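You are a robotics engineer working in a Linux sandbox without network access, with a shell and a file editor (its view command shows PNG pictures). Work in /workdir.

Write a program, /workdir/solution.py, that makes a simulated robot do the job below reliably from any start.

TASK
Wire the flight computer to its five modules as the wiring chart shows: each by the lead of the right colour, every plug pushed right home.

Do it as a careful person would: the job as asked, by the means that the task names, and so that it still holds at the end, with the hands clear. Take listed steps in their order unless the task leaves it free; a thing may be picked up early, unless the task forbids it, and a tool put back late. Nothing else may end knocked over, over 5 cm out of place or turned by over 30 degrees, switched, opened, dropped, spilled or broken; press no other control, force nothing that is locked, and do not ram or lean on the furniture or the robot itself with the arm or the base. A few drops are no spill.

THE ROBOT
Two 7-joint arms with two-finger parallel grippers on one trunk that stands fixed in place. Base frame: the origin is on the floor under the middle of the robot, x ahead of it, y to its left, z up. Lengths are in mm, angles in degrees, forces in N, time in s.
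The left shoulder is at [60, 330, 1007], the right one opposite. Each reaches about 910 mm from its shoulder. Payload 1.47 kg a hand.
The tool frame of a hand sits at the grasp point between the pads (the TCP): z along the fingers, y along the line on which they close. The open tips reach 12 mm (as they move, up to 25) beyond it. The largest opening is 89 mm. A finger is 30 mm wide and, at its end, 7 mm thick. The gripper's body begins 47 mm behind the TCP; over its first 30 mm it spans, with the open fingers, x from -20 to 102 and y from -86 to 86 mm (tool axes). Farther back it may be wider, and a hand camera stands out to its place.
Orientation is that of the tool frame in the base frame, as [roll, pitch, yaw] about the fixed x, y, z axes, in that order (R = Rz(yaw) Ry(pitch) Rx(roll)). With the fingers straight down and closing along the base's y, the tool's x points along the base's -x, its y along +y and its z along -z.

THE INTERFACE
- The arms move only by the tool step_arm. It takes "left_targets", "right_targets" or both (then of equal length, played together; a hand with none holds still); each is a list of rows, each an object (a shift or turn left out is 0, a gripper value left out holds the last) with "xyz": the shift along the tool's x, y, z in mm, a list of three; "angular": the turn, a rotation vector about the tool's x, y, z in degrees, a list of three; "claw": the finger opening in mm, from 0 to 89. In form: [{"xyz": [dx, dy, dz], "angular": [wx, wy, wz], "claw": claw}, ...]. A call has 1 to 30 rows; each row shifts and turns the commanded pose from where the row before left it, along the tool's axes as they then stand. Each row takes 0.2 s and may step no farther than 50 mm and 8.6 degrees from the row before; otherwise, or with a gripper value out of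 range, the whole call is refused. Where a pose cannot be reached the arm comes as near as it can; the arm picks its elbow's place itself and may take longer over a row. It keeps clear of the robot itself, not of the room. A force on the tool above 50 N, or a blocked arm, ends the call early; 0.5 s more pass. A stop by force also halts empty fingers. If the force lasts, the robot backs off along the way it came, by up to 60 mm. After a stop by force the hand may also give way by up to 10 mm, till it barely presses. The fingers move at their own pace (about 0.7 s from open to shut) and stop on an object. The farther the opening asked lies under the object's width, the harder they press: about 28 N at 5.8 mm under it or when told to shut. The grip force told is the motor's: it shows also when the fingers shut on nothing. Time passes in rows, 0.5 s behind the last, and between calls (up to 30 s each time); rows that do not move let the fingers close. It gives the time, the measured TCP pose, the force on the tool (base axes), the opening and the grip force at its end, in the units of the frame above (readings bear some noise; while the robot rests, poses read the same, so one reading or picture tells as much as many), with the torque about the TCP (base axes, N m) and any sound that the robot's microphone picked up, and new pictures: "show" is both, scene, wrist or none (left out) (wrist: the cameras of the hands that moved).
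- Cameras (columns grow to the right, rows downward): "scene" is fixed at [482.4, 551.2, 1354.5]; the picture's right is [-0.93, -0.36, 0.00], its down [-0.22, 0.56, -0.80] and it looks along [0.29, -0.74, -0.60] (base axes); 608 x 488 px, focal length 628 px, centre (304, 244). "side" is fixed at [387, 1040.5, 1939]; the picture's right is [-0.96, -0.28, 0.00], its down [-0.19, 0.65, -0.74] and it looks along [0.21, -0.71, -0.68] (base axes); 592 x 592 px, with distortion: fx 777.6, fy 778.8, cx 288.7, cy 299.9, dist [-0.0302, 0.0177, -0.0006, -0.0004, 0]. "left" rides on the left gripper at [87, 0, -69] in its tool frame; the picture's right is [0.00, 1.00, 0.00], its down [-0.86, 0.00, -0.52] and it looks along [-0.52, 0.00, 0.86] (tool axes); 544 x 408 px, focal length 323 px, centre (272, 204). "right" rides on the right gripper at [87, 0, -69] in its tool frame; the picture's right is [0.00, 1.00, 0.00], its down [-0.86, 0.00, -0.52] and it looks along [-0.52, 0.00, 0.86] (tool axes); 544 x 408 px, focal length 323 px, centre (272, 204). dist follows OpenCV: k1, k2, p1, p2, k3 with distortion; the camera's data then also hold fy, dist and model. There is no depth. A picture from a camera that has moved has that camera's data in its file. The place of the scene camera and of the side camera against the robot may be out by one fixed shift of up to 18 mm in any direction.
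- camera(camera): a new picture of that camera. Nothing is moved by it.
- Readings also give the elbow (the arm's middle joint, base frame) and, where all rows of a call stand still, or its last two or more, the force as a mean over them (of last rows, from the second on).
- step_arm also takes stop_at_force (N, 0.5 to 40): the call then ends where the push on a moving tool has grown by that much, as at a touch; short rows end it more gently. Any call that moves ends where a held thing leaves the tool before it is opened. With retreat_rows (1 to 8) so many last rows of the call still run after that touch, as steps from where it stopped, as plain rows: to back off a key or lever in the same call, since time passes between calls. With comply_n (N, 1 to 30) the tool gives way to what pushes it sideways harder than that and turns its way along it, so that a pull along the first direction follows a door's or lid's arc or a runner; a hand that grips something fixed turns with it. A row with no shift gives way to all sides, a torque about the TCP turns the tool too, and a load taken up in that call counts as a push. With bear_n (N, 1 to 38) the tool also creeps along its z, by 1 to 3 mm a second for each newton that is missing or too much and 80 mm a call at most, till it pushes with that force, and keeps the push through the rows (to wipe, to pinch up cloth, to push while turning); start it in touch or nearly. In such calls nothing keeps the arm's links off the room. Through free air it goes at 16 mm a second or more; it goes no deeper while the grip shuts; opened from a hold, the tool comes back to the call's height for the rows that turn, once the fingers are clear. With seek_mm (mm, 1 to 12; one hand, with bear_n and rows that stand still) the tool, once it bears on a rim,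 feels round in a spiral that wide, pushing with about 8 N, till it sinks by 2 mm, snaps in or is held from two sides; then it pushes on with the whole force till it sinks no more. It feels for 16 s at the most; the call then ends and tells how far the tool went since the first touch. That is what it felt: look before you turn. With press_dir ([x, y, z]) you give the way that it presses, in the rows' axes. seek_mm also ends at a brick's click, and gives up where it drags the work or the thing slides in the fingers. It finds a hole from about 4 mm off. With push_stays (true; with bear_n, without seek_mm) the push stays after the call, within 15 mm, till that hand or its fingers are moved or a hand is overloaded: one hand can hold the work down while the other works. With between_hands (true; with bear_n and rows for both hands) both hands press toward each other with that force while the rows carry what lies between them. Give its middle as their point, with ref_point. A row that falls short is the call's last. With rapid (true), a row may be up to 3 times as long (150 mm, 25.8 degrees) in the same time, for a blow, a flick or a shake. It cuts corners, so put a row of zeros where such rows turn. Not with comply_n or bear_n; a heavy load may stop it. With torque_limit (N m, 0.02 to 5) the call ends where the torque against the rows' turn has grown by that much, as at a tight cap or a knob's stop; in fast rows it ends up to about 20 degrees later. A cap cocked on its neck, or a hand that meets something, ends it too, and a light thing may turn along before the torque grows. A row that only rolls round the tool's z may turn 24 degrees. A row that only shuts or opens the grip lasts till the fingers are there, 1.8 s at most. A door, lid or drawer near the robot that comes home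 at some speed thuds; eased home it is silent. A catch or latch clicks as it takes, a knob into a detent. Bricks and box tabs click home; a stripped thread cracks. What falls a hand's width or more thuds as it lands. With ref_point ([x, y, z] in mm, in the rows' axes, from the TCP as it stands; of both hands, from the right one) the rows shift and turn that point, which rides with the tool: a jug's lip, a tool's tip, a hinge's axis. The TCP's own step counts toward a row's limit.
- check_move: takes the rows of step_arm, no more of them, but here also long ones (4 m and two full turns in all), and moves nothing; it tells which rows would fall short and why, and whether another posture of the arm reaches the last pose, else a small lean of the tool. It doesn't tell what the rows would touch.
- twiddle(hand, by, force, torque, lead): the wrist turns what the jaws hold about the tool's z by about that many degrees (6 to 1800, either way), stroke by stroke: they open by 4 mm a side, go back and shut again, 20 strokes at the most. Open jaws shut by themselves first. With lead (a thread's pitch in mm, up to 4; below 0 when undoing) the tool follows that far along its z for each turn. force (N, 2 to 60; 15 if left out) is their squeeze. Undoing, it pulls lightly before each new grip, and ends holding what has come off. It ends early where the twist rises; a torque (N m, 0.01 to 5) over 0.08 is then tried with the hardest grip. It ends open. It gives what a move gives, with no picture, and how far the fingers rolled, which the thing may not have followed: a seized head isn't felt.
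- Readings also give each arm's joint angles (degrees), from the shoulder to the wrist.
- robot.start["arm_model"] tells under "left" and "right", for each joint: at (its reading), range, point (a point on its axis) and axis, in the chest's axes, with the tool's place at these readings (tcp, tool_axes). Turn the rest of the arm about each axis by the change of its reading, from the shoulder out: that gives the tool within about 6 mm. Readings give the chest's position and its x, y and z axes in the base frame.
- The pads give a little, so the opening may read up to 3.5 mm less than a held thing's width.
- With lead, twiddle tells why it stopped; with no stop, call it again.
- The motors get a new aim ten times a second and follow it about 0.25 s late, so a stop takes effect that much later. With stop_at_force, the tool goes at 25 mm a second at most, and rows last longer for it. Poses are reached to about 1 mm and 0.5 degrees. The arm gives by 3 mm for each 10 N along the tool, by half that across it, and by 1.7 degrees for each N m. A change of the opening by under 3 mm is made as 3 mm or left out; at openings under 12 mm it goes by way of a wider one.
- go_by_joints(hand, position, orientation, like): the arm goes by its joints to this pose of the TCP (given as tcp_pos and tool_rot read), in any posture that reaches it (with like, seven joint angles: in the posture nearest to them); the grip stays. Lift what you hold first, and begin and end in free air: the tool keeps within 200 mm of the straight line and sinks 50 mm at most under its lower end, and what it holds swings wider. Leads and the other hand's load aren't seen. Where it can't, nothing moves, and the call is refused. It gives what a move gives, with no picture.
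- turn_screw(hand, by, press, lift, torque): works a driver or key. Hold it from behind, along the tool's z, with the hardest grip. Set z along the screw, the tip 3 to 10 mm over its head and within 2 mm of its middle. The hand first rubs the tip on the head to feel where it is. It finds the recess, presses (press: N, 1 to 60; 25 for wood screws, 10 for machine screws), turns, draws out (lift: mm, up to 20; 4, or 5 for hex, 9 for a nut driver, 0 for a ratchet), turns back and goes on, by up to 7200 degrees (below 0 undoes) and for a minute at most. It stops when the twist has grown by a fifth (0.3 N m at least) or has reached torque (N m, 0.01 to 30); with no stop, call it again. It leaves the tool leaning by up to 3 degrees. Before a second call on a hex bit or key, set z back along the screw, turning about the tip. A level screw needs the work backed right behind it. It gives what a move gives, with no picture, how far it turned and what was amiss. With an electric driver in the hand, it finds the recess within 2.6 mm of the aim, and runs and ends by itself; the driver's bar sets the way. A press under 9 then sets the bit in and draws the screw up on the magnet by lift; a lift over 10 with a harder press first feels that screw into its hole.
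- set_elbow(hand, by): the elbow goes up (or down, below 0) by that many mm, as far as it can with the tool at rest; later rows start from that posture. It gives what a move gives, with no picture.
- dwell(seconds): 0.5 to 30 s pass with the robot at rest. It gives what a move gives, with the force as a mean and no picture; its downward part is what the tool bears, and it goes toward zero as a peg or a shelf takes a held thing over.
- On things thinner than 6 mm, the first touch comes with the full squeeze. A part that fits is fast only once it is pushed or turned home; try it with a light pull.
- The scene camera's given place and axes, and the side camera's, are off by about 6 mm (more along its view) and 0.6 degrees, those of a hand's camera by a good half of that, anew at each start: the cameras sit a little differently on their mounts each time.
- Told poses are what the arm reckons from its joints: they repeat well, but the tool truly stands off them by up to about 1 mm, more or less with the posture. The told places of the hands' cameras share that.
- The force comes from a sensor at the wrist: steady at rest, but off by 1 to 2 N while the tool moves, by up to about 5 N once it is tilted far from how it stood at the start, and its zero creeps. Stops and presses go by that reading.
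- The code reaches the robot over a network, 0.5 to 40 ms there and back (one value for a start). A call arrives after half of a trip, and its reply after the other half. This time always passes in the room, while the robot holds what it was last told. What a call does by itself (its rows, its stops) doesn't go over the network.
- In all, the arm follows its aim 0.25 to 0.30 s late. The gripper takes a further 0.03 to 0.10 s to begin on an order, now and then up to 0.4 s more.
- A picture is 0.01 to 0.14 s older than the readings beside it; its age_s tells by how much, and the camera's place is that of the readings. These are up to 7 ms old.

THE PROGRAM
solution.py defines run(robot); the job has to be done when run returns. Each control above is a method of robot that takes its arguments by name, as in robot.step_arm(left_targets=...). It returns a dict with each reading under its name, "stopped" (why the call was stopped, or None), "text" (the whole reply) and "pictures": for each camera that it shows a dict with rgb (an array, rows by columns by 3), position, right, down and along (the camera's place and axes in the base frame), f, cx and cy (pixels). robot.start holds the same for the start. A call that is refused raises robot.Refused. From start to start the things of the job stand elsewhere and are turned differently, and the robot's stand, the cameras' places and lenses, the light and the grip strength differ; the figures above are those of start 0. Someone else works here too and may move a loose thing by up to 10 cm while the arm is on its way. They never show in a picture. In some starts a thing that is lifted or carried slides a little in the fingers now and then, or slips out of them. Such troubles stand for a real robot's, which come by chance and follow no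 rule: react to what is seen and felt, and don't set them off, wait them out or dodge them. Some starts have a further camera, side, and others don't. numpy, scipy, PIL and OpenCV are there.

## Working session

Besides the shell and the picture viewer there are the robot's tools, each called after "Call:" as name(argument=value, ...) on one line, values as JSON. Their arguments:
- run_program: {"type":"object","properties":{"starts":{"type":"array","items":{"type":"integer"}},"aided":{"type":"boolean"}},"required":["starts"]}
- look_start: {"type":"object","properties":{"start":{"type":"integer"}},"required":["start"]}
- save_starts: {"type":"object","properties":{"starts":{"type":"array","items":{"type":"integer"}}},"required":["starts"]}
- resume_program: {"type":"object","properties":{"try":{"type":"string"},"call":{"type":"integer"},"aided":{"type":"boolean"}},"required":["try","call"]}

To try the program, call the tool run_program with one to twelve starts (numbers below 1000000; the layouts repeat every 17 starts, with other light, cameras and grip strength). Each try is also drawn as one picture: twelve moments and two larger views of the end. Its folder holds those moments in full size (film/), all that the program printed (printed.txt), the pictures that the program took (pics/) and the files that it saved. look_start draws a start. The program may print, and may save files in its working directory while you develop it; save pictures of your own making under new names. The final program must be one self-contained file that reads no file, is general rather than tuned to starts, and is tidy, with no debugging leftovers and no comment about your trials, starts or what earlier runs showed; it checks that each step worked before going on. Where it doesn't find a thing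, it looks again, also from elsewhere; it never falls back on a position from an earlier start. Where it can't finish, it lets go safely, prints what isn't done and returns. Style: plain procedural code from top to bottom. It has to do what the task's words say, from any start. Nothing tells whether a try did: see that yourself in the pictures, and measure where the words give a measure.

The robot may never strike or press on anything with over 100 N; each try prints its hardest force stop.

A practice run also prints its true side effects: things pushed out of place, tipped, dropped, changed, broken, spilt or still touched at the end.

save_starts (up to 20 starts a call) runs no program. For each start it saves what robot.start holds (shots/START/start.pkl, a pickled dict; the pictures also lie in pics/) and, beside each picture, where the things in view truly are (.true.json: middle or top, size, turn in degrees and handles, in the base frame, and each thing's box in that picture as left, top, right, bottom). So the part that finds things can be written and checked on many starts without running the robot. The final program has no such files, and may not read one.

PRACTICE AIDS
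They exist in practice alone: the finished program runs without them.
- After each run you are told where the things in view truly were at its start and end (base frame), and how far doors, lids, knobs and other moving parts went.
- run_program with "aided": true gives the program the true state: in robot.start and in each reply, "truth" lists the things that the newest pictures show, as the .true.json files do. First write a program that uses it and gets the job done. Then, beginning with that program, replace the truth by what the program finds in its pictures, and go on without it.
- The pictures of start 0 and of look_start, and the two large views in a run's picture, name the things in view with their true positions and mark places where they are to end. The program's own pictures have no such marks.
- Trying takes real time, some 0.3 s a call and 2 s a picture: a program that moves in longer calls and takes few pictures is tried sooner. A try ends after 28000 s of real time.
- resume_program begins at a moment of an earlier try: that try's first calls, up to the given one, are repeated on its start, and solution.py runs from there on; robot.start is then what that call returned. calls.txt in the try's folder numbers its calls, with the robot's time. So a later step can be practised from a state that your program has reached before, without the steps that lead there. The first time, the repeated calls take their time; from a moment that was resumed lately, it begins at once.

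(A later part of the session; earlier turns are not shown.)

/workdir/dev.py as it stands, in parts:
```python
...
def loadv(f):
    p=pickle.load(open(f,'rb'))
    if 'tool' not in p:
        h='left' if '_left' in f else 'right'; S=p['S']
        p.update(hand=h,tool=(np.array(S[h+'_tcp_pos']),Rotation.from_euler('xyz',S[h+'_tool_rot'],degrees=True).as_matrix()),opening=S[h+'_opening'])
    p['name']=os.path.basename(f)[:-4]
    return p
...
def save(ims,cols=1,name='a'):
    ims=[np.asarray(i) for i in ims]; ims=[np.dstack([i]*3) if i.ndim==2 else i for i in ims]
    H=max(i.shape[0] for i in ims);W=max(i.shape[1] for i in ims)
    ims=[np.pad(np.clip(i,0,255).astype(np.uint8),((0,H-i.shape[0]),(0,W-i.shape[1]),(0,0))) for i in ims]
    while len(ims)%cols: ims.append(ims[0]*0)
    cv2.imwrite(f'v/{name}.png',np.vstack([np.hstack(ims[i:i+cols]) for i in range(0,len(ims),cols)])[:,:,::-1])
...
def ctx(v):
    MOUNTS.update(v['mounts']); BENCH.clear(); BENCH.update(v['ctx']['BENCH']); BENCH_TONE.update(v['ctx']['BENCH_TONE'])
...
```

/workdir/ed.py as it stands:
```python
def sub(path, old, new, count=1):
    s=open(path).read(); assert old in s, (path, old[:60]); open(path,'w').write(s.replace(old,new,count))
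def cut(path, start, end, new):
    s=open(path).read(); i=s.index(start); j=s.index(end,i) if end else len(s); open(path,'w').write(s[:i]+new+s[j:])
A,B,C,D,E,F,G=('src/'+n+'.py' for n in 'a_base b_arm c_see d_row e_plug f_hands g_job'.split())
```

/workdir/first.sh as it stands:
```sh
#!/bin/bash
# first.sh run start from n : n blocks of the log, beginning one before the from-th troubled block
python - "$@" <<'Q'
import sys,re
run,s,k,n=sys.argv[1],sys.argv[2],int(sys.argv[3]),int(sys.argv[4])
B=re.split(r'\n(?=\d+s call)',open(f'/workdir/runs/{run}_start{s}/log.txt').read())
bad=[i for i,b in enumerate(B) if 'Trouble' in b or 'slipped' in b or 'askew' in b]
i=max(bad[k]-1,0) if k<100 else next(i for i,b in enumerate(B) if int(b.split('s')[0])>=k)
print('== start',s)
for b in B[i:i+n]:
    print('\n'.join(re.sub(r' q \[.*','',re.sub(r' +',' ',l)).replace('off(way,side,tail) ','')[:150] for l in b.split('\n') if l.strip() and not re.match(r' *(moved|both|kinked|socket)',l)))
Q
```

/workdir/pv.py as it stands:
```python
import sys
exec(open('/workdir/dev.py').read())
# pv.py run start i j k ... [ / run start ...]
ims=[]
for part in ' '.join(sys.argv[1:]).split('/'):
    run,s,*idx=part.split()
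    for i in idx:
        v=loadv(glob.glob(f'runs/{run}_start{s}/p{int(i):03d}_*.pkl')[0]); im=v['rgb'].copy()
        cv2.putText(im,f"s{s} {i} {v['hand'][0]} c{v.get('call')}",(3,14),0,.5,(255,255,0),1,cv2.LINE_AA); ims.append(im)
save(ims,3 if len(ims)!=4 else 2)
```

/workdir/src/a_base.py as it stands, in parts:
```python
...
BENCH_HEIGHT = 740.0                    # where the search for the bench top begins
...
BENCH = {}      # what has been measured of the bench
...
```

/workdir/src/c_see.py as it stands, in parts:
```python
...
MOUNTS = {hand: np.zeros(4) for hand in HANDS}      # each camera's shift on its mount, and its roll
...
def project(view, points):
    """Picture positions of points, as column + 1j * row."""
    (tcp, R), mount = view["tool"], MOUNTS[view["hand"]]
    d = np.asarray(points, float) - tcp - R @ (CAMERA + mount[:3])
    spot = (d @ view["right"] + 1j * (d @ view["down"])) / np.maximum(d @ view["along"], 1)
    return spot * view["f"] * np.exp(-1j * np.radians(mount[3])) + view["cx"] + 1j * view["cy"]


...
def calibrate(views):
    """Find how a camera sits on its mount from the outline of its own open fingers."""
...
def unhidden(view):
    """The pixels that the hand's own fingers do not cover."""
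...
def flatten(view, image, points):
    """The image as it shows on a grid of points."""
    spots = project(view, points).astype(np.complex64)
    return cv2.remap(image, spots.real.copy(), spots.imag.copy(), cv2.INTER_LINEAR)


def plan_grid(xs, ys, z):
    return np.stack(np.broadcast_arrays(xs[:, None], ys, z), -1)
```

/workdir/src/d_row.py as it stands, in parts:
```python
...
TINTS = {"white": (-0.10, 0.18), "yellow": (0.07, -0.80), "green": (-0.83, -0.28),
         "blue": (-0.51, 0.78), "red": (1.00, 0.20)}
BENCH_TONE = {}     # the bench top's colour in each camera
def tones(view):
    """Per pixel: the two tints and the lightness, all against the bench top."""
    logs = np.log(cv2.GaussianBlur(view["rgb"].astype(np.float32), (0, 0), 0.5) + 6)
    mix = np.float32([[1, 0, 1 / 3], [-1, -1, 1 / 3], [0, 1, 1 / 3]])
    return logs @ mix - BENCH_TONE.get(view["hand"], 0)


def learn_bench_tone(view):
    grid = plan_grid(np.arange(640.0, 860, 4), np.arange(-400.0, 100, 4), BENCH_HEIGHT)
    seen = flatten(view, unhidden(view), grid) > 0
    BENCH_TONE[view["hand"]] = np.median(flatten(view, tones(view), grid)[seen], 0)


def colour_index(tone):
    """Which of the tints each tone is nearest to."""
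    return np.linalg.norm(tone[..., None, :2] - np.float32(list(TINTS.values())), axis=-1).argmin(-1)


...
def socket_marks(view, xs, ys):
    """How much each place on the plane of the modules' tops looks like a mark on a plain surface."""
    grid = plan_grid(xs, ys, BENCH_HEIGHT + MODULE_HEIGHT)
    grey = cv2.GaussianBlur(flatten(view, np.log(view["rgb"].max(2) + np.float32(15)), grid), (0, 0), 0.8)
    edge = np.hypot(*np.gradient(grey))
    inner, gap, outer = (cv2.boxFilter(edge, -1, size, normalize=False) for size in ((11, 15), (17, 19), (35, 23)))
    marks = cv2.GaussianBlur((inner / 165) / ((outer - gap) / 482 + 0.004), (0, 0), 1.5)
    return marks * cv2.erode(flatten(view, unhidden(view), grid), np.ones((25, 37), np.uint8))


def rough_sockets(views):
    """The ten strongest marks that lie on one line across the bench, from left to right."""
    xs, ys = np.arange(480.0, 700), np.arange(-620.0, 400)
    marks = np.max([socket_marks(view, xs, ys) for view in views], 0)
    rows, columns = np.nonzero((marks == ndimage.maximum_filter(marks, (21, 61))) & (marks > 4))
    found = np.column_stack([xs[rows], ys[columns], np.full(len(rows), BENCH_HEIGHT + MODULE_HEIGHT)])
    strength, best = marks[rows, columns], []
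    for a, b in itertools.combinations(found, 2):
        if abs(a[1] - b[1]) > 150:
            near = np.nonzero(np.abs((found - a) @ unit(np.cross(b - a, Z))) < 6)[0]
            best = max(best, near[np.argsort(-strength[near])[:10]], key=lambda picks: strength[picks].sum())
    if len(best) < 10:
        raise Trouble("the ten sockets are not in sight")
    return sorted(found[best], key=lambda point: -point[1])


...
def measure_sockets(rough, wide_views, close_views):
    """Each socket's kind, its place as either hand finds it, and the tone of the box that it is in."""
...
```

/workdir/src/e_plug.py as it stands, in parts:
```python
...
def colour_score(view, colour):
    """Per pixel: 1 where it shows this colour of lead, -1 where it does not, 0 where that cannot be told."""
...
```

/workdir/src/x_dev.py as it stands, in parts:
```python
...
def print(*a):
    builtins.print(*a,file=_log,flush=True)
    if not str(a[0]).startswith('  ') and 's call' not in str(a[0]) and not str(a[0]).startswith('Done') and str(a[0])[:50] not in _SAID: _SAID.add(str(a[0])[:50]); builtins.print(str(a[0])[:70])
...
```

View /workdir/v/a.png

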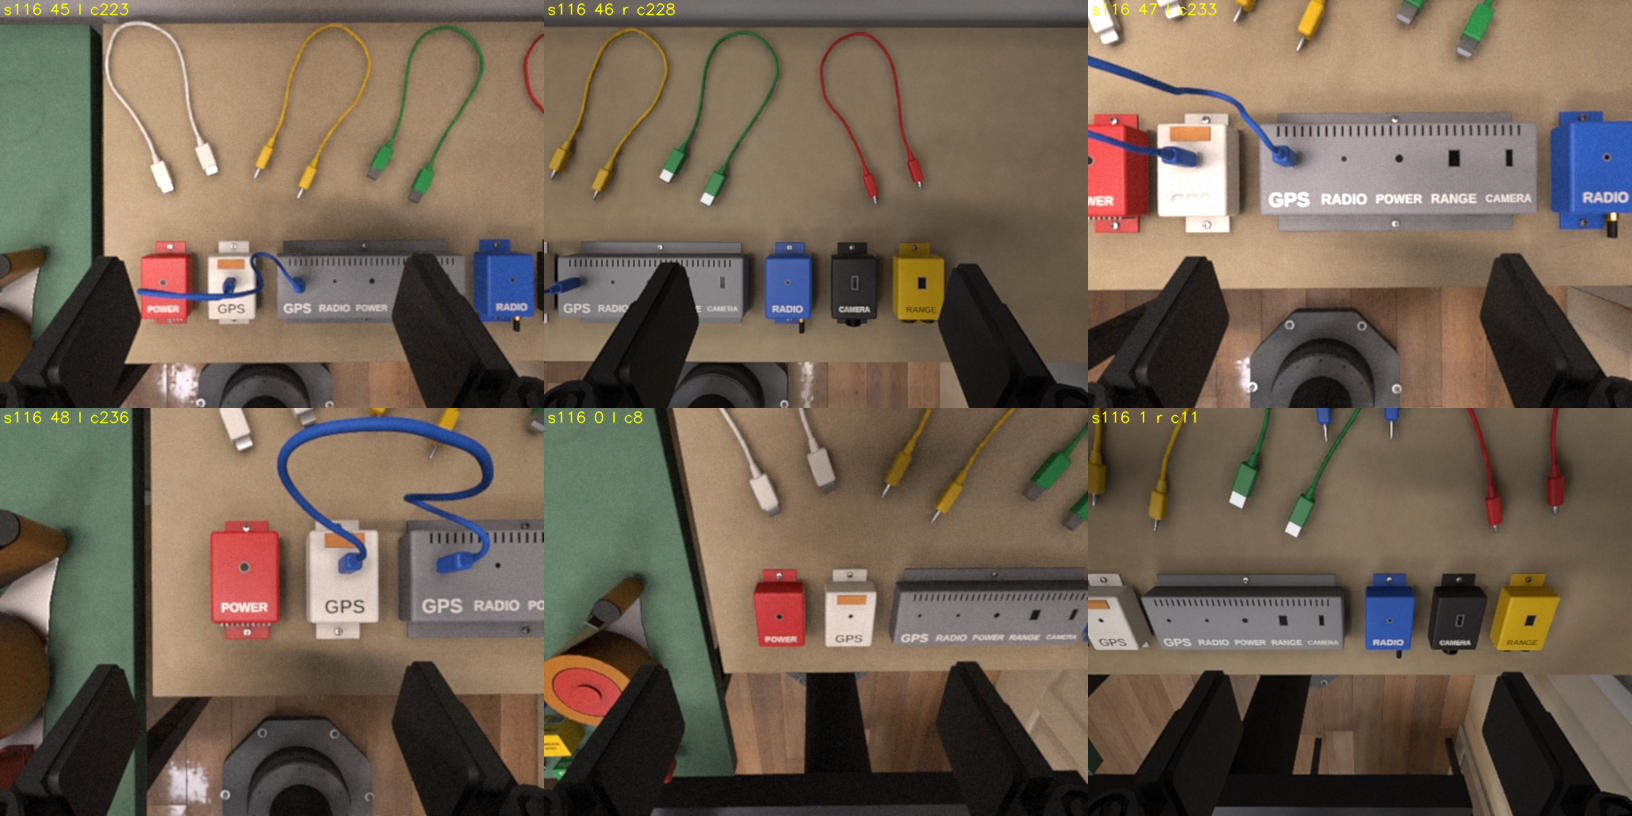

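```bash
cd /workdir; cat dev.py; cat > t50.py <<'E'
exec(open('/workdir/dev.py').read())
for i in (0,45,47,48,49):
    v=loadv(glob.glob(f'runs/028_start116/p{i:03d}_*.pkl')[0])
    print(i,v['hand'],'bench tone',BENCH_TONE)
    T=tones(v)
    for name,p in [('wplug',(708,104,750)),('wplug2',(728,51,750)),('bench',(760,0,740)),('bench2',(660,-100,740)),('bench3',(660,70,740)),('gps',(570,20,769)),('comp',(575,-115,769)),('yel',(724,-16,752))]:
        s=project(v,np.array(p,float)); c,r=int(s.real),int(s.imag)
        if 2<c<540 and 2<r<404: print('   ',name,v['rgb'][r-1:r+2,c-1:c+2].mean((0,1)),np.round(T[r-1:r+2,c-1:c+2].mean((0,1)),2).tolist())
E
python t50.py
```

```text
import pickle,glob,time,json,os,sys
for _f in sorted(glob.glob('/workdir/src/[a-w]_*.py')): exec(compile(open(_f).read(),_f,'exec'))
np.set_printoptions(precision=1,suppress=True,linewidth=200)
def loadv(f):
    p=pickle.load(open(f,'rb'))
    if 'tool' not in p:
        h='left' if '_left' in f else 'right'; S=p['S']
        p.update(hand=h,tool=(np.array(S[h+'_tcp_pos']),Rotation.from_euler('xyz',S[h+'_tool_rot'],degrees=True).as_matrix()),opening=S[h+'_opening'])
    p['name']=os.path.basename(f)[:-4]
    return p
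def survey(s,run='013'):
    V=[loadv(f) for f in sorted(glob.glob(f'runs/{run}_start{s}/p[0-9]*.pkl'))]
    for h in HANDS: calibrate([v for v in V if v['hand']==h][:4])
    return V
def tag(V,t): return [v for v in V if v['name'].endswith(t)]
def save(ims,cols=1,name='a'):
    ims=[np.asarray(i) for i in ims]; ims=[np.dstack([i]*3) if i.ndim==2 else i for i in ims]
    H=max(i.shape[0] for i in ims);W=max(i.shape[1] for i in ims)
    ims=[np.pad(np.clip(i,0,255).astype(np.uint8),((0,H-i.shape[0]),(0,W-i.shape[1]),(0,0))) for i in ims]
    while len(ims)%cols: ims.append(ims[0]*0)
    cv2.imwrite(f'v/{name}.png',np.vstack([np.hstack(ims[i:i+cols]) for i in range(0,len(ims),cols)])[:,:,::-1])
ST=[1,5,14,19,24,29,30,33]

def bench(V):
    BENCH_TONE.clear()
    for v in tag(V,'row'): learn_bench_tone(v)
    K=measure_sockets(rough_sockets(tag(V,'row')),tag(V,'row'),tag(V,'sock')); comp,mods=sort_sockets(K); note_bench(comp,mods); return comp,mods
KIND=dict(white='flat',green='square',red='round',blue='round',yellow='round')
def drawbox(v,c,A,kind,s=5,half=32,img=None):
    w=project(v,c); M=np.array([[s,0,-s*(w.real-half)],[0,s,-s*(w.imag-half)]])
    im=cv2.warpAffine(v['rgb'] if img is None else img,M,(2*half*s,2*half*s),flags=cv2.INTER_CUBIC)
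    C=(project(v,np.vstack([box_corners(c,KINDS[kind]['body'],A),c+13*A[:,2],c+28*A[:,2]]))-w+half*(1+1j))*s
    for i,j in [(i,j) for i in range(8) for j in range(i) if bin(i^j).count('1')==1]+[(8,9)]:
        cv2.line(im,(int(C[i].real),int(C[i].imag)),(int(C[j].real),int(C[j].imag)),(255,0,255),1,cv2.LINE_AA)
    return im
LEAD={c:dict(KINDS[k],colour=c,kind=k) for c,k in KIND.items()}
def runv(run):
    d=glob.glob(f'runs/{run}*')[0] if not run.startswith('runs') else run
    return [loadv(f) for f in sorted(glob.glob(d+'/p[0-9]*.pkl'))]
def ctx(v):
    MOUNTS.update(v['mounts']); BENCH.clear(); BENCH.update(v['ctx']['BENCH']); BENCH_TONE.update(v['ctx']['BENCH_TONE'])
def truth_error(*a): return ''
0 left bench tone {}
    wplug [214.9 198.1 187.8] [0.07999999821186066, -0.05000000074505806, 5.329999923706055]
    wplug2 [162.6 148.3 139.7] [0.09000000357627869, -0.05999999865889549, 5.050000190734863]
    bench [103.7  83.9  64.6] [0.20000000298023224, -0.23999999463558197, 4.489999771118164]
    bench2 [125.8 105.1  83.9] [0.17000000178813934, -0.20999999344348907, 4.699999809265137]
    bench3 [131.8 107.9  83.2] [0.1899999976158142, -0.23999999463558197, 4.71999979019165]
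    gps [226.  209.4 196.4] [0.07000000029802322, -0.05999999865889549, 5.380000114440918]
    comp [131.4 124.1 124.2] [0.05000000074505806, 0.0, 4.889999866485596]
    yel [109.   82.7  29.1] [0.25999999046325684, -0.9200000166893005, 4.25]
45 left bench tone {}
    wplug [253.7 253.  241.6] [0.0, -0.05000000074505806, 5.539999961853027]
    wplug2 [254.1 240.  227.7] [0.05999999865889549, -0.05000000074505806, 5.510000228881836]
    bench [173.8 144.6 112.9] [0.18000000715255737, -0.23999999463558197, 5.0]
    bench2 [123.6 104.9  82.3] [0.1599999964237213, -0.23000000417232513, 4.679999828338623]
    bench3 [187.2 158.  124. ] [0.1599999964237213, -0.23000000417232513, 5.079999923706055]
    gps [ 60.3  80.1 131.7] [-0.28999999165534973, 0.4699999988079071, 4.519999980926514]
    comp [127.3 120.6 121.7] [0.05000000074505806, 0.009999999776482582, 4.860000133514404]
    yel [209.8 160.7  55. ] [0.25999999046325684, -1.0, 4.860000133514404]
47 left bench tone {}
    wplug [255.  253.3 246.9] [0.009999999776482582, -0.029999999329447746, 5.550000190734863]
    bench2 [193.4 162.9 130.3] [0.17000000178813934, -0.20999999344348907, 5.110000133514404]
    bench3 [166.8 144.7 126.3] [0.12999999523162842, -0.10999999940395355, 4.989999771118164]
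    gps [254.4 253.2 253. ] [0.0, -0.0, 5.559999942779541]
    comp [170.1 161.8 163. ] [0.05000000074505806, 0.009999999776482582, 5.139999866485596]
48 left bench tone {}
    wplug [238.3 221.4 210.4] [0.07000000029802322, -0.05000000074505806, 5.429999828338623]
    bench2 [22.  38.7 75.3] [-0.46000000834465027, 0.6000000238418579, 3.8399999141693115]
    bench3 [164.7 136.8 106.2] [0.18000000715255737, -0.23999999463558197, 4.940000057220459]
    gps [220.9 202.6 193.4] [0.07999999821186066, -0.05000000074505806, 5.349999904632568]
    comp [130.2 122.9 124.3] [0.05999999865889549, 0.009999999776482582, 4.880000114440918]
49 left bench tone {}
    wplug [242.3 225.4 213.4] [0.07000000029802322, -0.05000000074505806, 5.449999809265137]
    wplug2 [225.3 208.6 195.8] [0.07999999821186066, -0.05999999865889549, 5.369999885559082]
    bench [149.9 124.4  95.8] [0.18000000715255737, -0.25, 4.849999904632568]
    bench2 [154.9 129.6 103.1] [0.17000000178813934, -0.2199999988079071, 4.889999866485596]
    bench3 [165.4 138.8 108.6] [0.17000000178813934, -0.23000000417232513, 4.949999809265137]
    gps [186.8 172.9 166.4] [0.07000000029802322, -0.03999999910593033, 5.199999809265137]
    comp [94.1 88.4 92.2] [0.05999999865889549, 0.03999999910593033, 4.579999923706055]
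    yel [202.6 154.6  45.3] [0.25999999046325684, -1.1299999952316284, 4.78000020980835]
```

```bash
cd /workdir; cat > t50.py <<'E'
exec(open('/workdir/dev.py').read())
np.set_printoptions(precision=2)
ims=[]
for i in (45,46,49):
    v=loadv(glob.glob(f'runs/028_start116/p{i:03d}_*.pkl')[0]); ctx(v)
    print(i,v['hand'],BENCH_TONE,MOUNTS,BENCH['top'],BENCH['row_x'],BENCH['row_y'],BENCH['y'])
    s=colour_score(v,'white'); ims+=[v['rgb'],s*120+128]
save(ims,2)
for i in (0,1,10,11):
    v=loadv(glob.glob(f'runs/028_start116/p{i:03d}_*.pkl')[0]); BENCH_TONE.clear(); MOUNTS.update(v['mounts'])
    grid = plan_grid(np.arange(640.0, 860, 4), np.arange(-400.0, 100, 4), BENCH_HEIGHT)
    seen = flatten(v, unhidden(v), grid) > 0
    print(i,seen.mean(),np.median(flatten(v, tones(v), grid)[seen], 0), v['ctx']['BENCH_TONE'])
E
python t50.py
```

```text
45 left {'left': array([0.  , 0.  , 0.01], dtype=float32), 'right': array([-0.  ,  0.  ,  0.06], dtype=float32)} {'left': array([-6.06,  2.47,  2.3 ,  0.55]), 'right': array([-0.16, -0.98, -0.42, -0.38])} 768.8708796023991 583.2511084398376 (np.float64(-440.82771532015084), np.float64(94.63691966961835)) (np.float64(-690.8277153201509), np.float64(149.63691966961835))
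46 right {'left': array([0.  , 0.  , 0.01], dtype=float32), 'right': array([-0.  ,  0.  ,  0.06], dtype=float32)} {'left': array([-6.06,  2.47,  2.3 ,  0.55]), 'right': array([-0.16, -0.98, -0.42, -0.38])} 768.8708796023991 583.2511084398376 (np.float64(-440.82771532015084), np.float64(94.63691966961835)) (np.float64(-690.8277153201509), np.float64(149.63691966961835))
49 left {'left': array([0.  , 0.  , 0.01], dtype=float32), 'right': array([-0.  ,  0.  ,  0.06], dtype=float32)} {'left': array([-6.06,  2.47,  2.3 ,  0.55]), 'right': array([-0.16, -0.98, -0.42, -0.38])} 768.8708796023991 583.2511084398376 (np.float64(-440.82771532015084), np.float64(94.63691966961835)) (np.float64(-690.8277153201509), np.float64(149.63691966961835))
0 0.3773090909090909 [ 0.18 -0.22  4.61] {}
1 0.5067636363636364 [ 0.13 -0.2   4.6 ] {}
10 0.2434909090909091 [ 0.18 -0.22  4.63] {'left': array([ 0.18, -0.22,  4.62], dtype=float32), 'right': array([ 0.13, -0.2 ,  4.6 ], dtype=float32)}
11 0.4698181818181818 [ 0.13 -0.2   4.66] {'left': array([ 0.18, -0.22,  4.62], dtype=float32), 'right': array([ 0.13, -0.2 ,  4.6 ], dtype=float32)}
```

View /workdir/v/a.png

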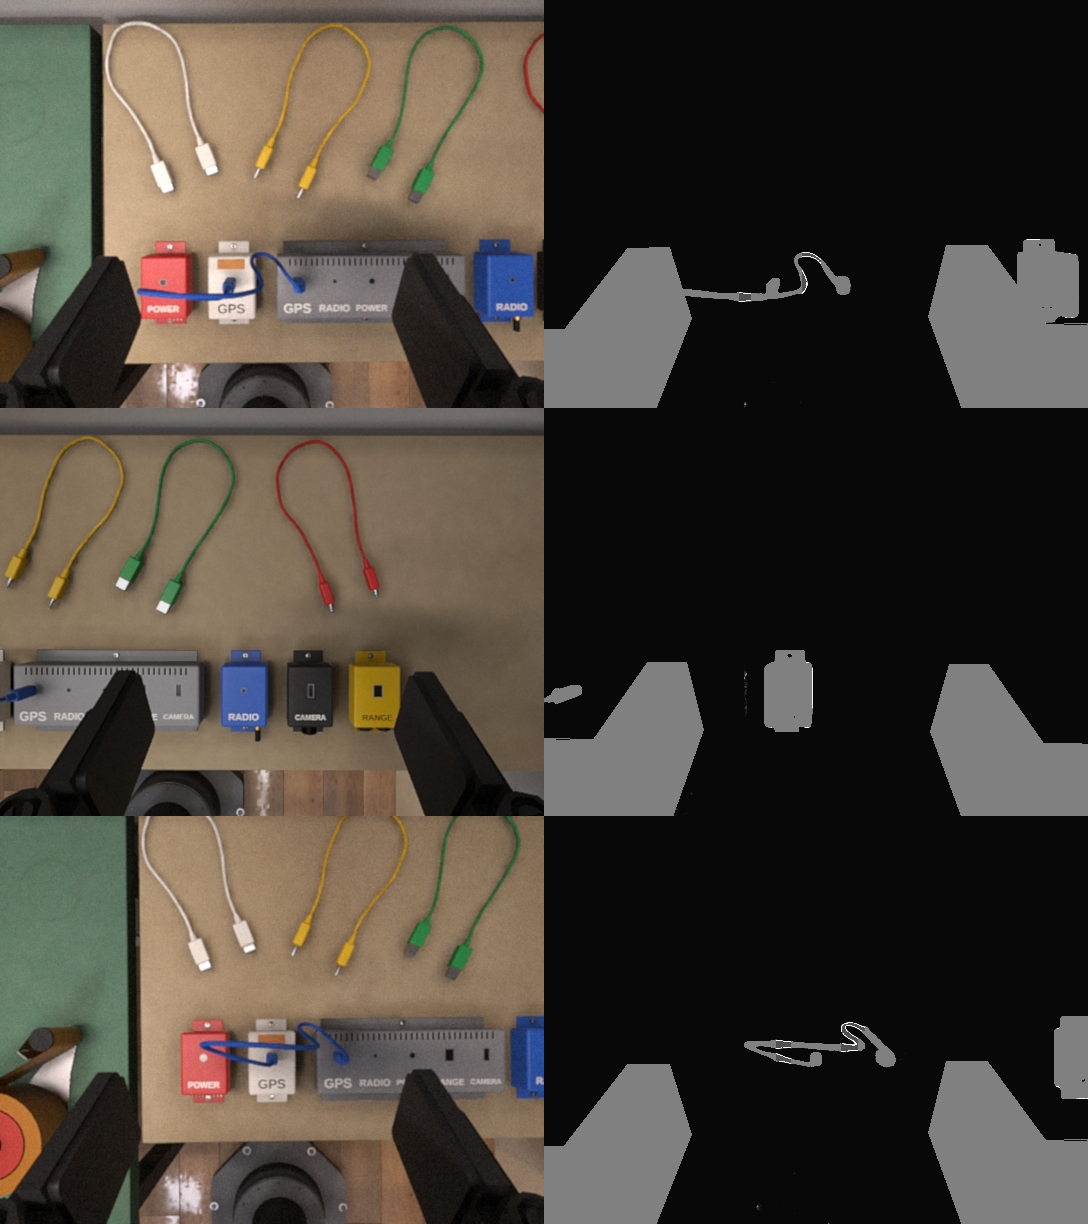

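```bash
cd /workdir; python - <<'E'
from ed import *
sub(C,'''    BENCH_TONE[view["hand"]] = np.median(''','''    BENCH_TONE.pop(view["hand"], None)
    BENCH_TONE[view["hand"]] = np.median(''')
E
cat > t51.py <<'E'
exec(open('/workdir/dev.py').read())
np.set_printoptions(precision=2)
import sys
def surv(d,o=0):
    V=[loadv(glob.glob(f'{d}/p{i:03d}_*.pkl')[0]) for i in range(o,o+10)]
    wide=V[:2]; close=V[2:]
    for v in wide: calibrate([v]); learn_bench_tone(v)
    rough=rough_sockets(wide)
    calibrate([wide[0],*close[:4]]); calibrate([wide[1],*close[4:]])
    return measure_sockets(rough,wide,close),V
if __name__=='__main__':
    K,V=surv(sys.argv[1])
    for k in K: print(k['at'],k['kind'],k['tone'],list(TINTS)[colour_index(k['tone'])])
    save([v['rgb'] for v in V[:2]],2)
E
python t51.py runs/028_start116
```

```text
[586.64 171.68 769.27] flat [-0.19  0.03  0.27] white
[583.54  94.61 769.27] round [ 0.95  0.23 -0.06] red
[583.75  19.59 769.27] round [-0.1   0.17  0.77] white
[583.38 -94.53 769.13] round [-0.12  0.23  0.25] white
[ 583.37 -135.54  769.13] round [-0.12  0.22  0.31] white
[ 583.52 -176.45  769.13] square [-0.11  0.22  0.3 ] white
[ 583.47 -217.41  769.13] flat [-0.11  0.22  0.27] white
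[ 583.79 -290.61  768.98] round [-0.61  0.81 -0.05] blue
[ 583.49 -365.61  768.98] flat [-0.09  0.2  -0.79] white
[ 583.19 -440.61  768.98] square [ 0.09 -1.45 -0.1 ] yellowTraceback (most recent call last):
  File "<stdin>", line 2, in <module>
  File "/workdir/ed.py", line 2, in sub
    s=open(path).read(); assert old in s, (path, old[:60]); open(path,'w').write(s.replace(old,new,count))
                                ^^^^^^^^
AssertionError: ('src/c_see.py', '    BENCH_TONE[view["hand"]] = np.median(')
```

```bash
cd /workdir; python - <<'E'
from ed import *
sub(D,'''    BENCH_TONE[view["hand"]] = np.median(''','''    BENCH_TONE.pop(view["hand"], None)
    BENCH_TONE[view["hand"]] = np.median(''') if 'def learn_bench_tone' in open(D).read() else print('no')
E
grep -n "def learn_bench_tone" -A6 src/*.py; cat > t52.py <<'E'
exec(open('/workdir/dev.py').read())
seen=set()
for d in sorted(glob.glob('runs/02[1-9]_start*')+glob.glob('runs/03*_start*'),reverse=True):
    s=d.split('start')[1]
    if s in seen or not glob.glob(d+'/p001_right.pkl') or not glob.glob(d+'/p011*'): continue
    seen.add(s)
    V=[loadv(glob.glob(f'{d}/p{i:03d}_*.pkl')[0]) for i in range(2)]
    last=loadv(sorted(glob.glob(d+'/p0[0-3]*.pkl'))[-1]); MOUNTS.update(last['mounts']); y0=last['ctx']['BENCH']['row_y'][1]
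    ty=y0-np.array([0,75,148,189,230,271,312,385,460,535])
    xs, ys = np.arange(480.0, 700), np.arange(-620.0, 400)
    marks = np.max([socket_marks(view, xs, ys) for view in V], 0)
    r,c = np.nonzero((marks == ndimage.maximum_filter(marks, (21, 61))) & (marks > 2))
    on=np.abs(xs[r]-583.4)<7; r,c=r[on],c[on]
    true=np.abs(ys[c][:,None]-ty).min(1)<5; o=np.argsort(-ys[c])
    print(s,'true',marks[r,c][o][true[o]].round(),'false',[(int(y-y0),round(float(m),1)) for y,m in zip(ys[c][~true],marks[r,c][~true])])
E
python t52.py
```

```text
src/d_row.py:17:def learn_bench_tone(view):
src/d_row.py-18-    grid = plan_grid(np.arange(640.0, 860, 4), np.arange(-400.0, 100, 4), BENCH_HEIGHT)
src/d_row.py-19-    seen = flatten(view, unhidden(view), grid) > 0
src/d_row.py-20-    BENCH_TONE.pop(view["hand"], None)
src/d_row.py-21-    BENCH_TONE[view["hand"]] = np.median(flatten(view, tones(view), grid)[seen], 0)
src/d_row.py-22-
src/d_row.py-23-
117 true [15. 14.  8.  9. 13. 19. 20.  8. 10. 27.] false [(70, 2.6)]
116 true [12.  7.  7. 12. 21. 22.  8. 10. 23.] false [(144, 2.3), (78, 4.3), (195, 3.0)]
112 true [17. 13.  8.  8. 17. 30. 25.  6.  9. 29.] false []
110 true [21. 16. 11. 12. 20. 31. 29. 13. 14. 32.] false []
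108 true [21. 19. 12. 13. 21. 29. 26.  6.  7. 23.] false []
105 true [17. 18. 10. 11. 18. 23. 25. 12. 13. 31.] false [(69, 2.5), (168, 3.7)]
104 true [11.  8.  4.  5. 10. 19. 18.  8.  8. 21.] false []
103 true [20. 14.  9. 10. 16. 25. 26. 13. 12. 30.] false []
102 true [21. 18. 11. 11. 21. 33. 29.  8.  9. 30.] false [(72, 2.7)]
9 true [25. 22. 18. 20. 26. 33. 30. 17. 15. 35.] false [(138, 3.7)]
7 true [20. 18. 11. 10. 18. 23. 26. 12. 14. 25.] false [(78, 4.4), (193, 3.4)]
5 true [16. 17. 13. 14. 20. 25. 27. 14. 14. 33.] false [(141, 2.7), (71, 2.4)]
4 true [14. 10. 10. 11. 16. 24. 22. 13. 12. 36.] false [(72, 3.0), (140, 2.9)]
16 true [17. 12. 10.  9. 15. 23. 24. 11. 10. 26.] false [(78, 4.5), (193, 3.3)]
13 true [19. 18. 11. 11. 19. 27. 26.  9. 10. 28.] false [(71, 2.7), (169, 3.6)]
12 true [25. 18. 12. 12. 22. 33. 33. 13. 15. 30.] false [(77, 3.8), (194, 3.1)]
11 true [21. 17. 11. 12. 21. 30. 28.  9. 10. 28.] false [(71, 2.5), (168, 3.8)]
6 true [17. 11. 10. 10. 17. 28. 28. 10. 12. 32.] false [(70, 2.9)]
3 true [17. 14. 12. 13. 18. 25. 23. 13. 11. 28.] false [(69, 2.8), (166, 3.0)]
14 true [30. 24. 16. 14. 22. 28. 28. 17. 14. 29.] false [(78, 3.5)]
8 true [17. 15.  9.  9. 14. 20. 20. 10.  8. 26.] false []
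10 true [18. 14.  8.  9. 15. 25. 24. 10. 10. 28.] false []
2 true [21. 17. 10. 10. 18. 25. 25. 11. 13. 31.] false []
19 true [22. 18. 11. 12. 17. 29. 28. 18. 15. 33.] false [(50, 2.3)]
1 true [21. 22. 13. 13. 19. 25. 27. 15. 11. 21.] false [(53, 2.7)]
```

```bash
cd /workdir; cat > t53.py <<'E'
exec(open('/workdir/dev.py').read())
ims=[]
for d in ('runs/028_start116','runs/028_start104'):
    V=[loadv(glob.glob(f'{d}/p{i:03d}_*.pkl')[0]) for i in range(2)]
    for v in V: calibrate([v])
    print(MOUNTS)
    xs, ys = np.arange(540.0, 630), np.arange(-480.0, 280)
    for v in V:
        m=socket_marks(v,xs,ys); ims+=[cv2.resize(flatten(v,v['rgb'],plan_grid(xs,ys,769))[::-1,::-1],None,fx=2,fy=2), cv2.resize(m[::-1,::-1]*25,None,fx=2,fy=2)]
save(ims,1)
E
python t53.py
```

```text
{'left': array([-5.9,  2.5,  2.4,  0.7]), 'right': array([-0.2, -1. , -0.4, -0.4])}
{'left': array([1.6, 1. , 3. , 0. ]), 'right': array([ 0.6, -1.7,  1.2,  0. ])}
```

View /workdir/v/a.png

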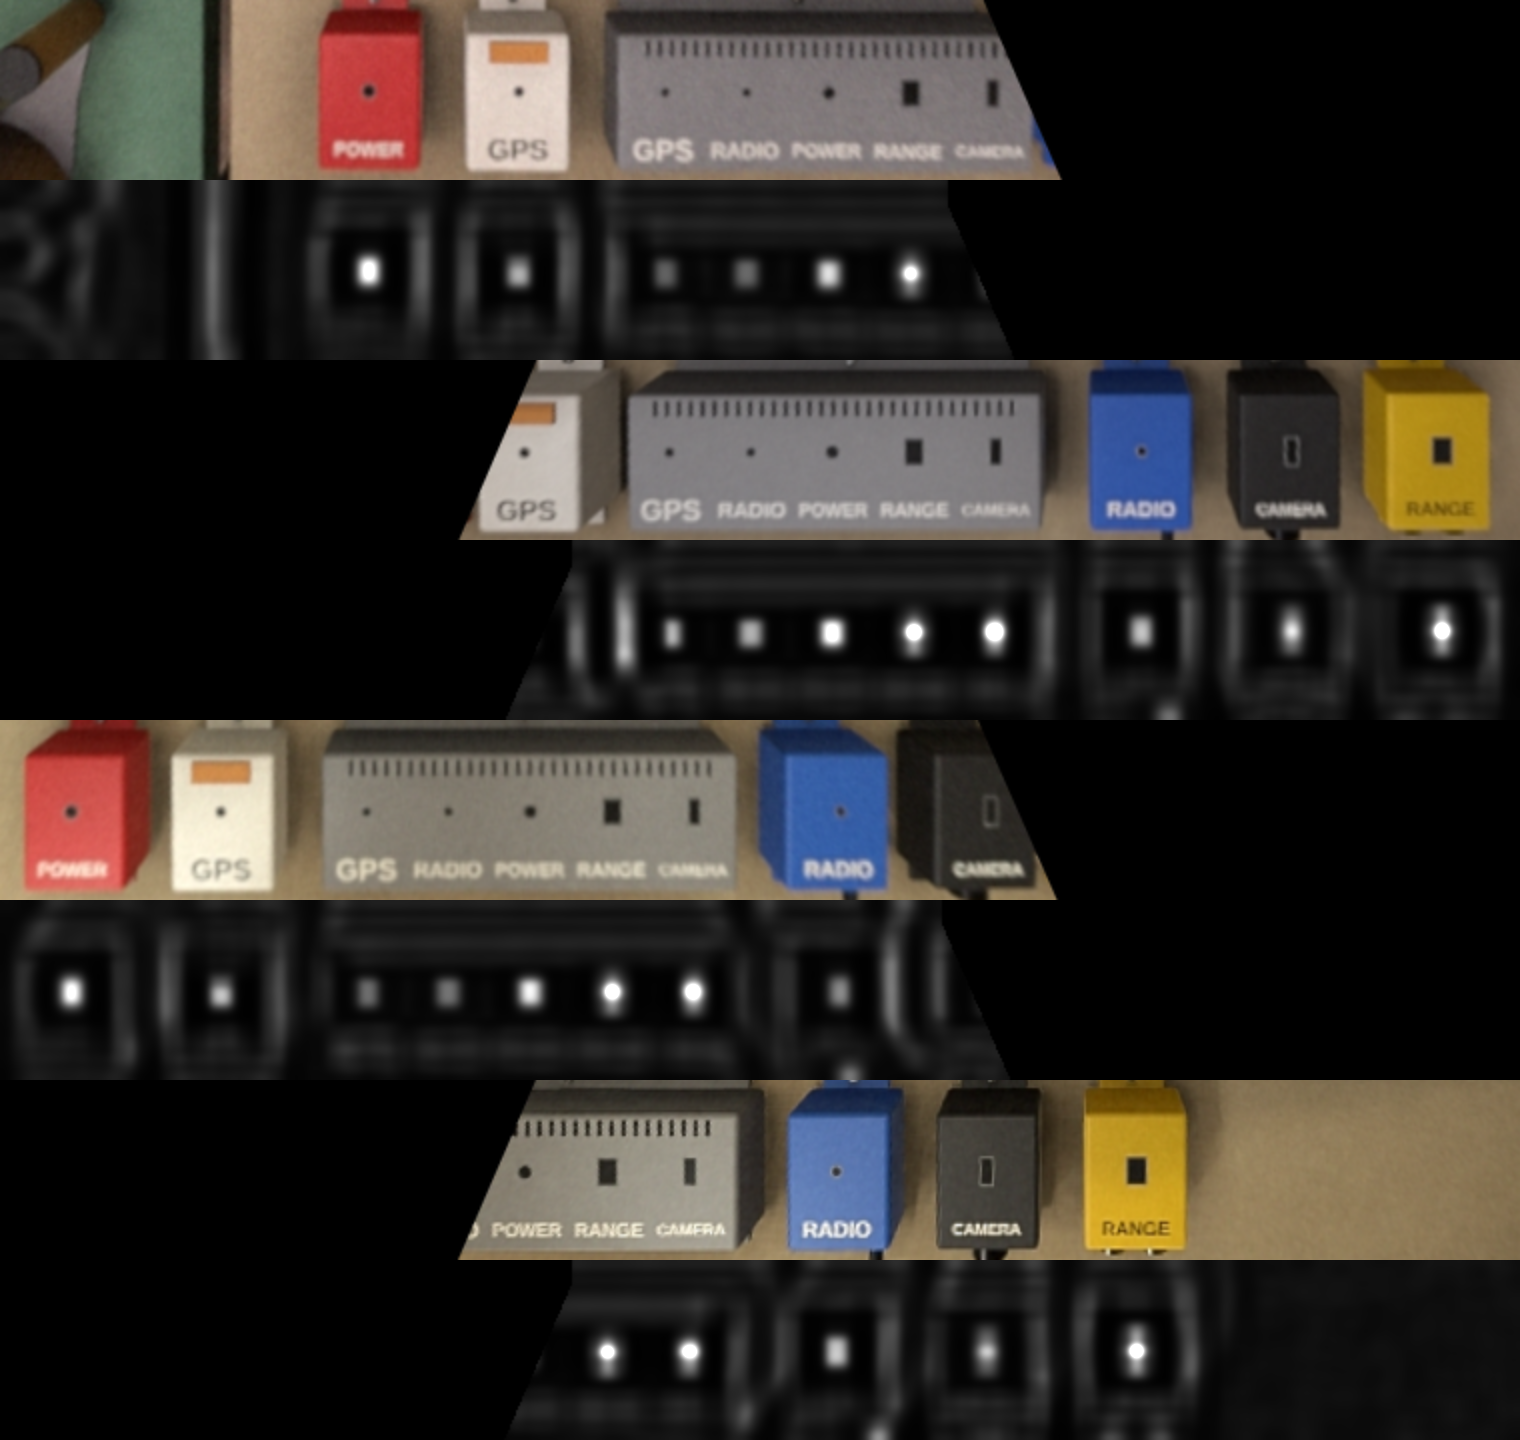

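```bash
cd /workdir; python - <<'E'
from ed import *
sub(D,'''    return marks * cv2.erode(''','''    marks -= 1.5 * np.maximum(np.roll(marks, 14, 0), np.roll(marks, -14, 0))        # the edge of a box runs on
    return marks * cv2.erode(''')
sub(D,'& (marks > 4))','& (marks > 1.5))')
E
sed -i 's/marks > 2))/marks > 0.7))/' t52.py; python t52.py
```

```text
117 true [15. 14.  7.  8. 12. 17. 18.  8.  8. 24.] false []
116 true [12.  6.  6.  6. 11. 20. 20.  7.  8. 21.] false []
112 true [17. 12.  7.  7. 17. 28. 23.  5.  8. 27.] false []
110 true [21. 15. 10. 11. 20. 29. 27. 12. 12. 30.] false []
108 true [20. 18. 11. 12. 20. 27. 24.  5.  5. 21.] false []
105 true [17. 17.  9. 10. 17. 21. 23. 11. 11. 28.] false [(166, 2.0)]
104 true [11.  7.  3.  4.  9. 17. 16.  8.  7. 18.] false []
103 true [19. 13.  8.  9. 15. 23. 24. 13. 10. 26.] false []
102 true [21. 17. 10. 11. 20. 31. 27.  7.  7. 26.] false []
9 true [24. 21. 16. 19. 25. 30. 28. 16. 13. 31.] false [(166, 2.0)]
7 true [20. 17. 10. 10. 17. 21. 24. 12. 11. 22.] false []
5 true [16. 17. 12. 14. 19. 22. 25. 14. 12. 29.] false []
4 true [13.  9. 10. 11. 15. 23. 20. 13. 10. 33.] false [(168, 1.2)]
16 true [16. 11.  9.  9. 14. 22. 22. 11.  7. 22.] false []
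13 true [18. 17. 10. 10. 18. 25. 24.  8.  8. 25.] false [(168, 1.8)]
12 true [24. 17. 11. 11. 21. 31. 31. 12. 13. 27.] false []
11 true [21. 16. 10. 11. 20. 28. 26.  8.  8. 25.] false []
6 true [16. 10.  9.  9. 16. 27. 27. 10. 11. 29.] false []
3 true [16. 13. 11. 12. 17. 23. 22. 13.  9. 25.] false [(164, 1.8)]
14 true [29. 23. 15. 14. 21. 25. 26. 17. 12. 26.] false []
8 true [16. 14.  8.  9. 13. 18. 18. 10.  6. 23.] false []
10 true [17. 14.  7.  8. 14. 23. 22.  9.  8. 26.] false []
2 true [21. 16.  9. 10. 17. 23. 23. 11. 11. 28.] false []
19 true [22. 17. 10. 11. 16. 27. 26. 17. 12. 29.] false []
1 true [20. 22. 12. 12. 18. 23. 25. 14. 10. 19.] false []
```

```bash
cd /workdir; sed -i "s/if int(b.split('s')\[0\])>=k/if b[0].isdigit() and int(b.split('s')[0])>=k/" first.sh; ./first.sh 028 108 170 8; python pv.py 028 108 42 43 44 46 48 52
```

```text
== start 108
173s call 138 pic 29 white done 0 L None R None
 seen [724.7 155.7 746. ] tail [0.98, -0.22, -0.03] thin [-0.0, -0.15, 0.99] err [2.7 1.4 1. ] tilt 90 yaw -103.0 z [740.0, 750.0]
 seen [715.8 98.5 746.5] tail [0.98, -0.21, 0.0] thin [0.03, 0.18, 0.98] err [2.8 1.3 1.5] tilt 88 yaw -102.0 z [740.0, 751.0]
 choice left front [-19.5 0. 19.5] at [715.8 98.5 746.5] width 17 cost 10 way [0.01, 0.01, -1.0]
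 relook [-0.2 -0.3 -0.4] tail [0.98, -0.22, -0.03] share 0.99 err [2.6 1. 1.1] tilt 88 yaw -102.0 z [740.0, 751.0]
 shut 17.1 F [ 0.1 0.3 -0.3]
 in left pic 34 [ 0.4 -0.6 -2.4] tilt 89 wanted 88
210s call 168 pic 35 white done 0 L front R None
 hangs [ 659.7 -139.3 915.9] off [ 1. 6.5 -2.8] tail [0.04, -0.01, 1.0] twist 6 awk 0.00 err [-1.2 -0.3 1.9] tilt 2 yaw 19.0 z [891.0, 939.0]
 relook [ 0.4 -0.1 0.1] tail [0.05, -0.0, 1.0] share 0.99 err [-0.9 -0.4 2. ] tilt 2 yaw 19.0 z [891.0, 939.0]
 shut 10.1 F [-0.7 0.3 0.4] lean 21
 in right pic 41 [ 0.8 0.4 -1.9] tilt 2 wanted 3
247s call 197 pic 42 white done 0 L front R rear
 in right pic 42 [ 0.7 0.1 -2. ] tilt 1 wanted 0
 seek right snap True 5.3s went [ -1.4 0.1 -16.6] turned 2.9 open 10.1 F [0. 0.4 0.1] ['uch: [-1.1, 0.2, -9.9]']
264s call 209 pic 44 white done 1 L front R None
 in left pic 44 [ 1.3 -0.5 -1.4] tilt 72 wanted 75
 slid [ 8.4 17.9 -23.3] area 398 err [-7.9 12.2 25.5] tilt 72 yaw -146.0 z [936.0, 960.0]
 arrived True dF [-4.8 -0.2 2.1] grip 23.9
Trouble: the right hand missed the lead
289s call 226 pic 46 white done 1 L front R None
 in left pic 46 [27.1 0.2 0.9] tilt 84 wanted 75
 slid [ 22.1 -56.3 -6.2] area 567 err [-7.3 26.4 35.6] tilt 84 yaw -165.0 z [900.0, 915.0]
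 !! stopped 241 step_arm stopped in row 2 (right hand): the force on the tool changed by as much as was asked (hand on the other arm); 
 arrived False dF [-2. -0.6 0.5] grip 45.9
 taken 34.6 16.8 dF [-2. -0.6 0.5]
Trouble: the cord is in the way of the right hand
314s call 246 pic 48 white done 1 L front R None
 in left pic 48 [ 9.1 -0.5 45.5] tilt 28 wanted 75
 slid [ 34.3 -19. -12.2] area 472 err [-7.3 91. 8.9] tilt 28 yaw -176.0 z [929.0, 975.0]
 !! stopped 259 step_arm stopped in row 2 (right hand): the force on the tool changed by as much as was asked (hand on the other arm); 
 arrived False dF [-2.1 0.7 0.6] grip 80.2
 taken 34.6 16.8 dF [-2.1 0.7 0.6]
Trouble: the cord is in the way of the right hand
341s call 267 pic 50 white done 1 L front R None
 in left pic 50 [ 4.7 -0.8 90.5] tilt 12 wanted 75
 slid [ 20.5 -16.8 0. ] area 497 err [ 10.5 110.1 -5.5] tilt 12 yaw 174.0 z [944.0, 992.0]
 !! stopped 281 step_arm stopped in row 2 (right hand): the force on the tool changed by as much as was asked (hand on the other arm); 
 arrived False dF [0. 0. 0.1] grip 100.7
 taken 34.6 16.8 dF [0. 0. 0.1]
Trouble: the cord is in the way of the right hand
364s call 286 pic 52 white done 1 L front R None
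 in left pic 52 [ 5.4 -0. 111.7] tilt 12 wanted 75
 slid [ 5.8 -22.9 -0.2] area 644 err [-67.1 95.5 3.2] tilt 12 yaw -146.0 z [949.0, 997.0]
Trouble: the plug cannot be taken from the left hand
```

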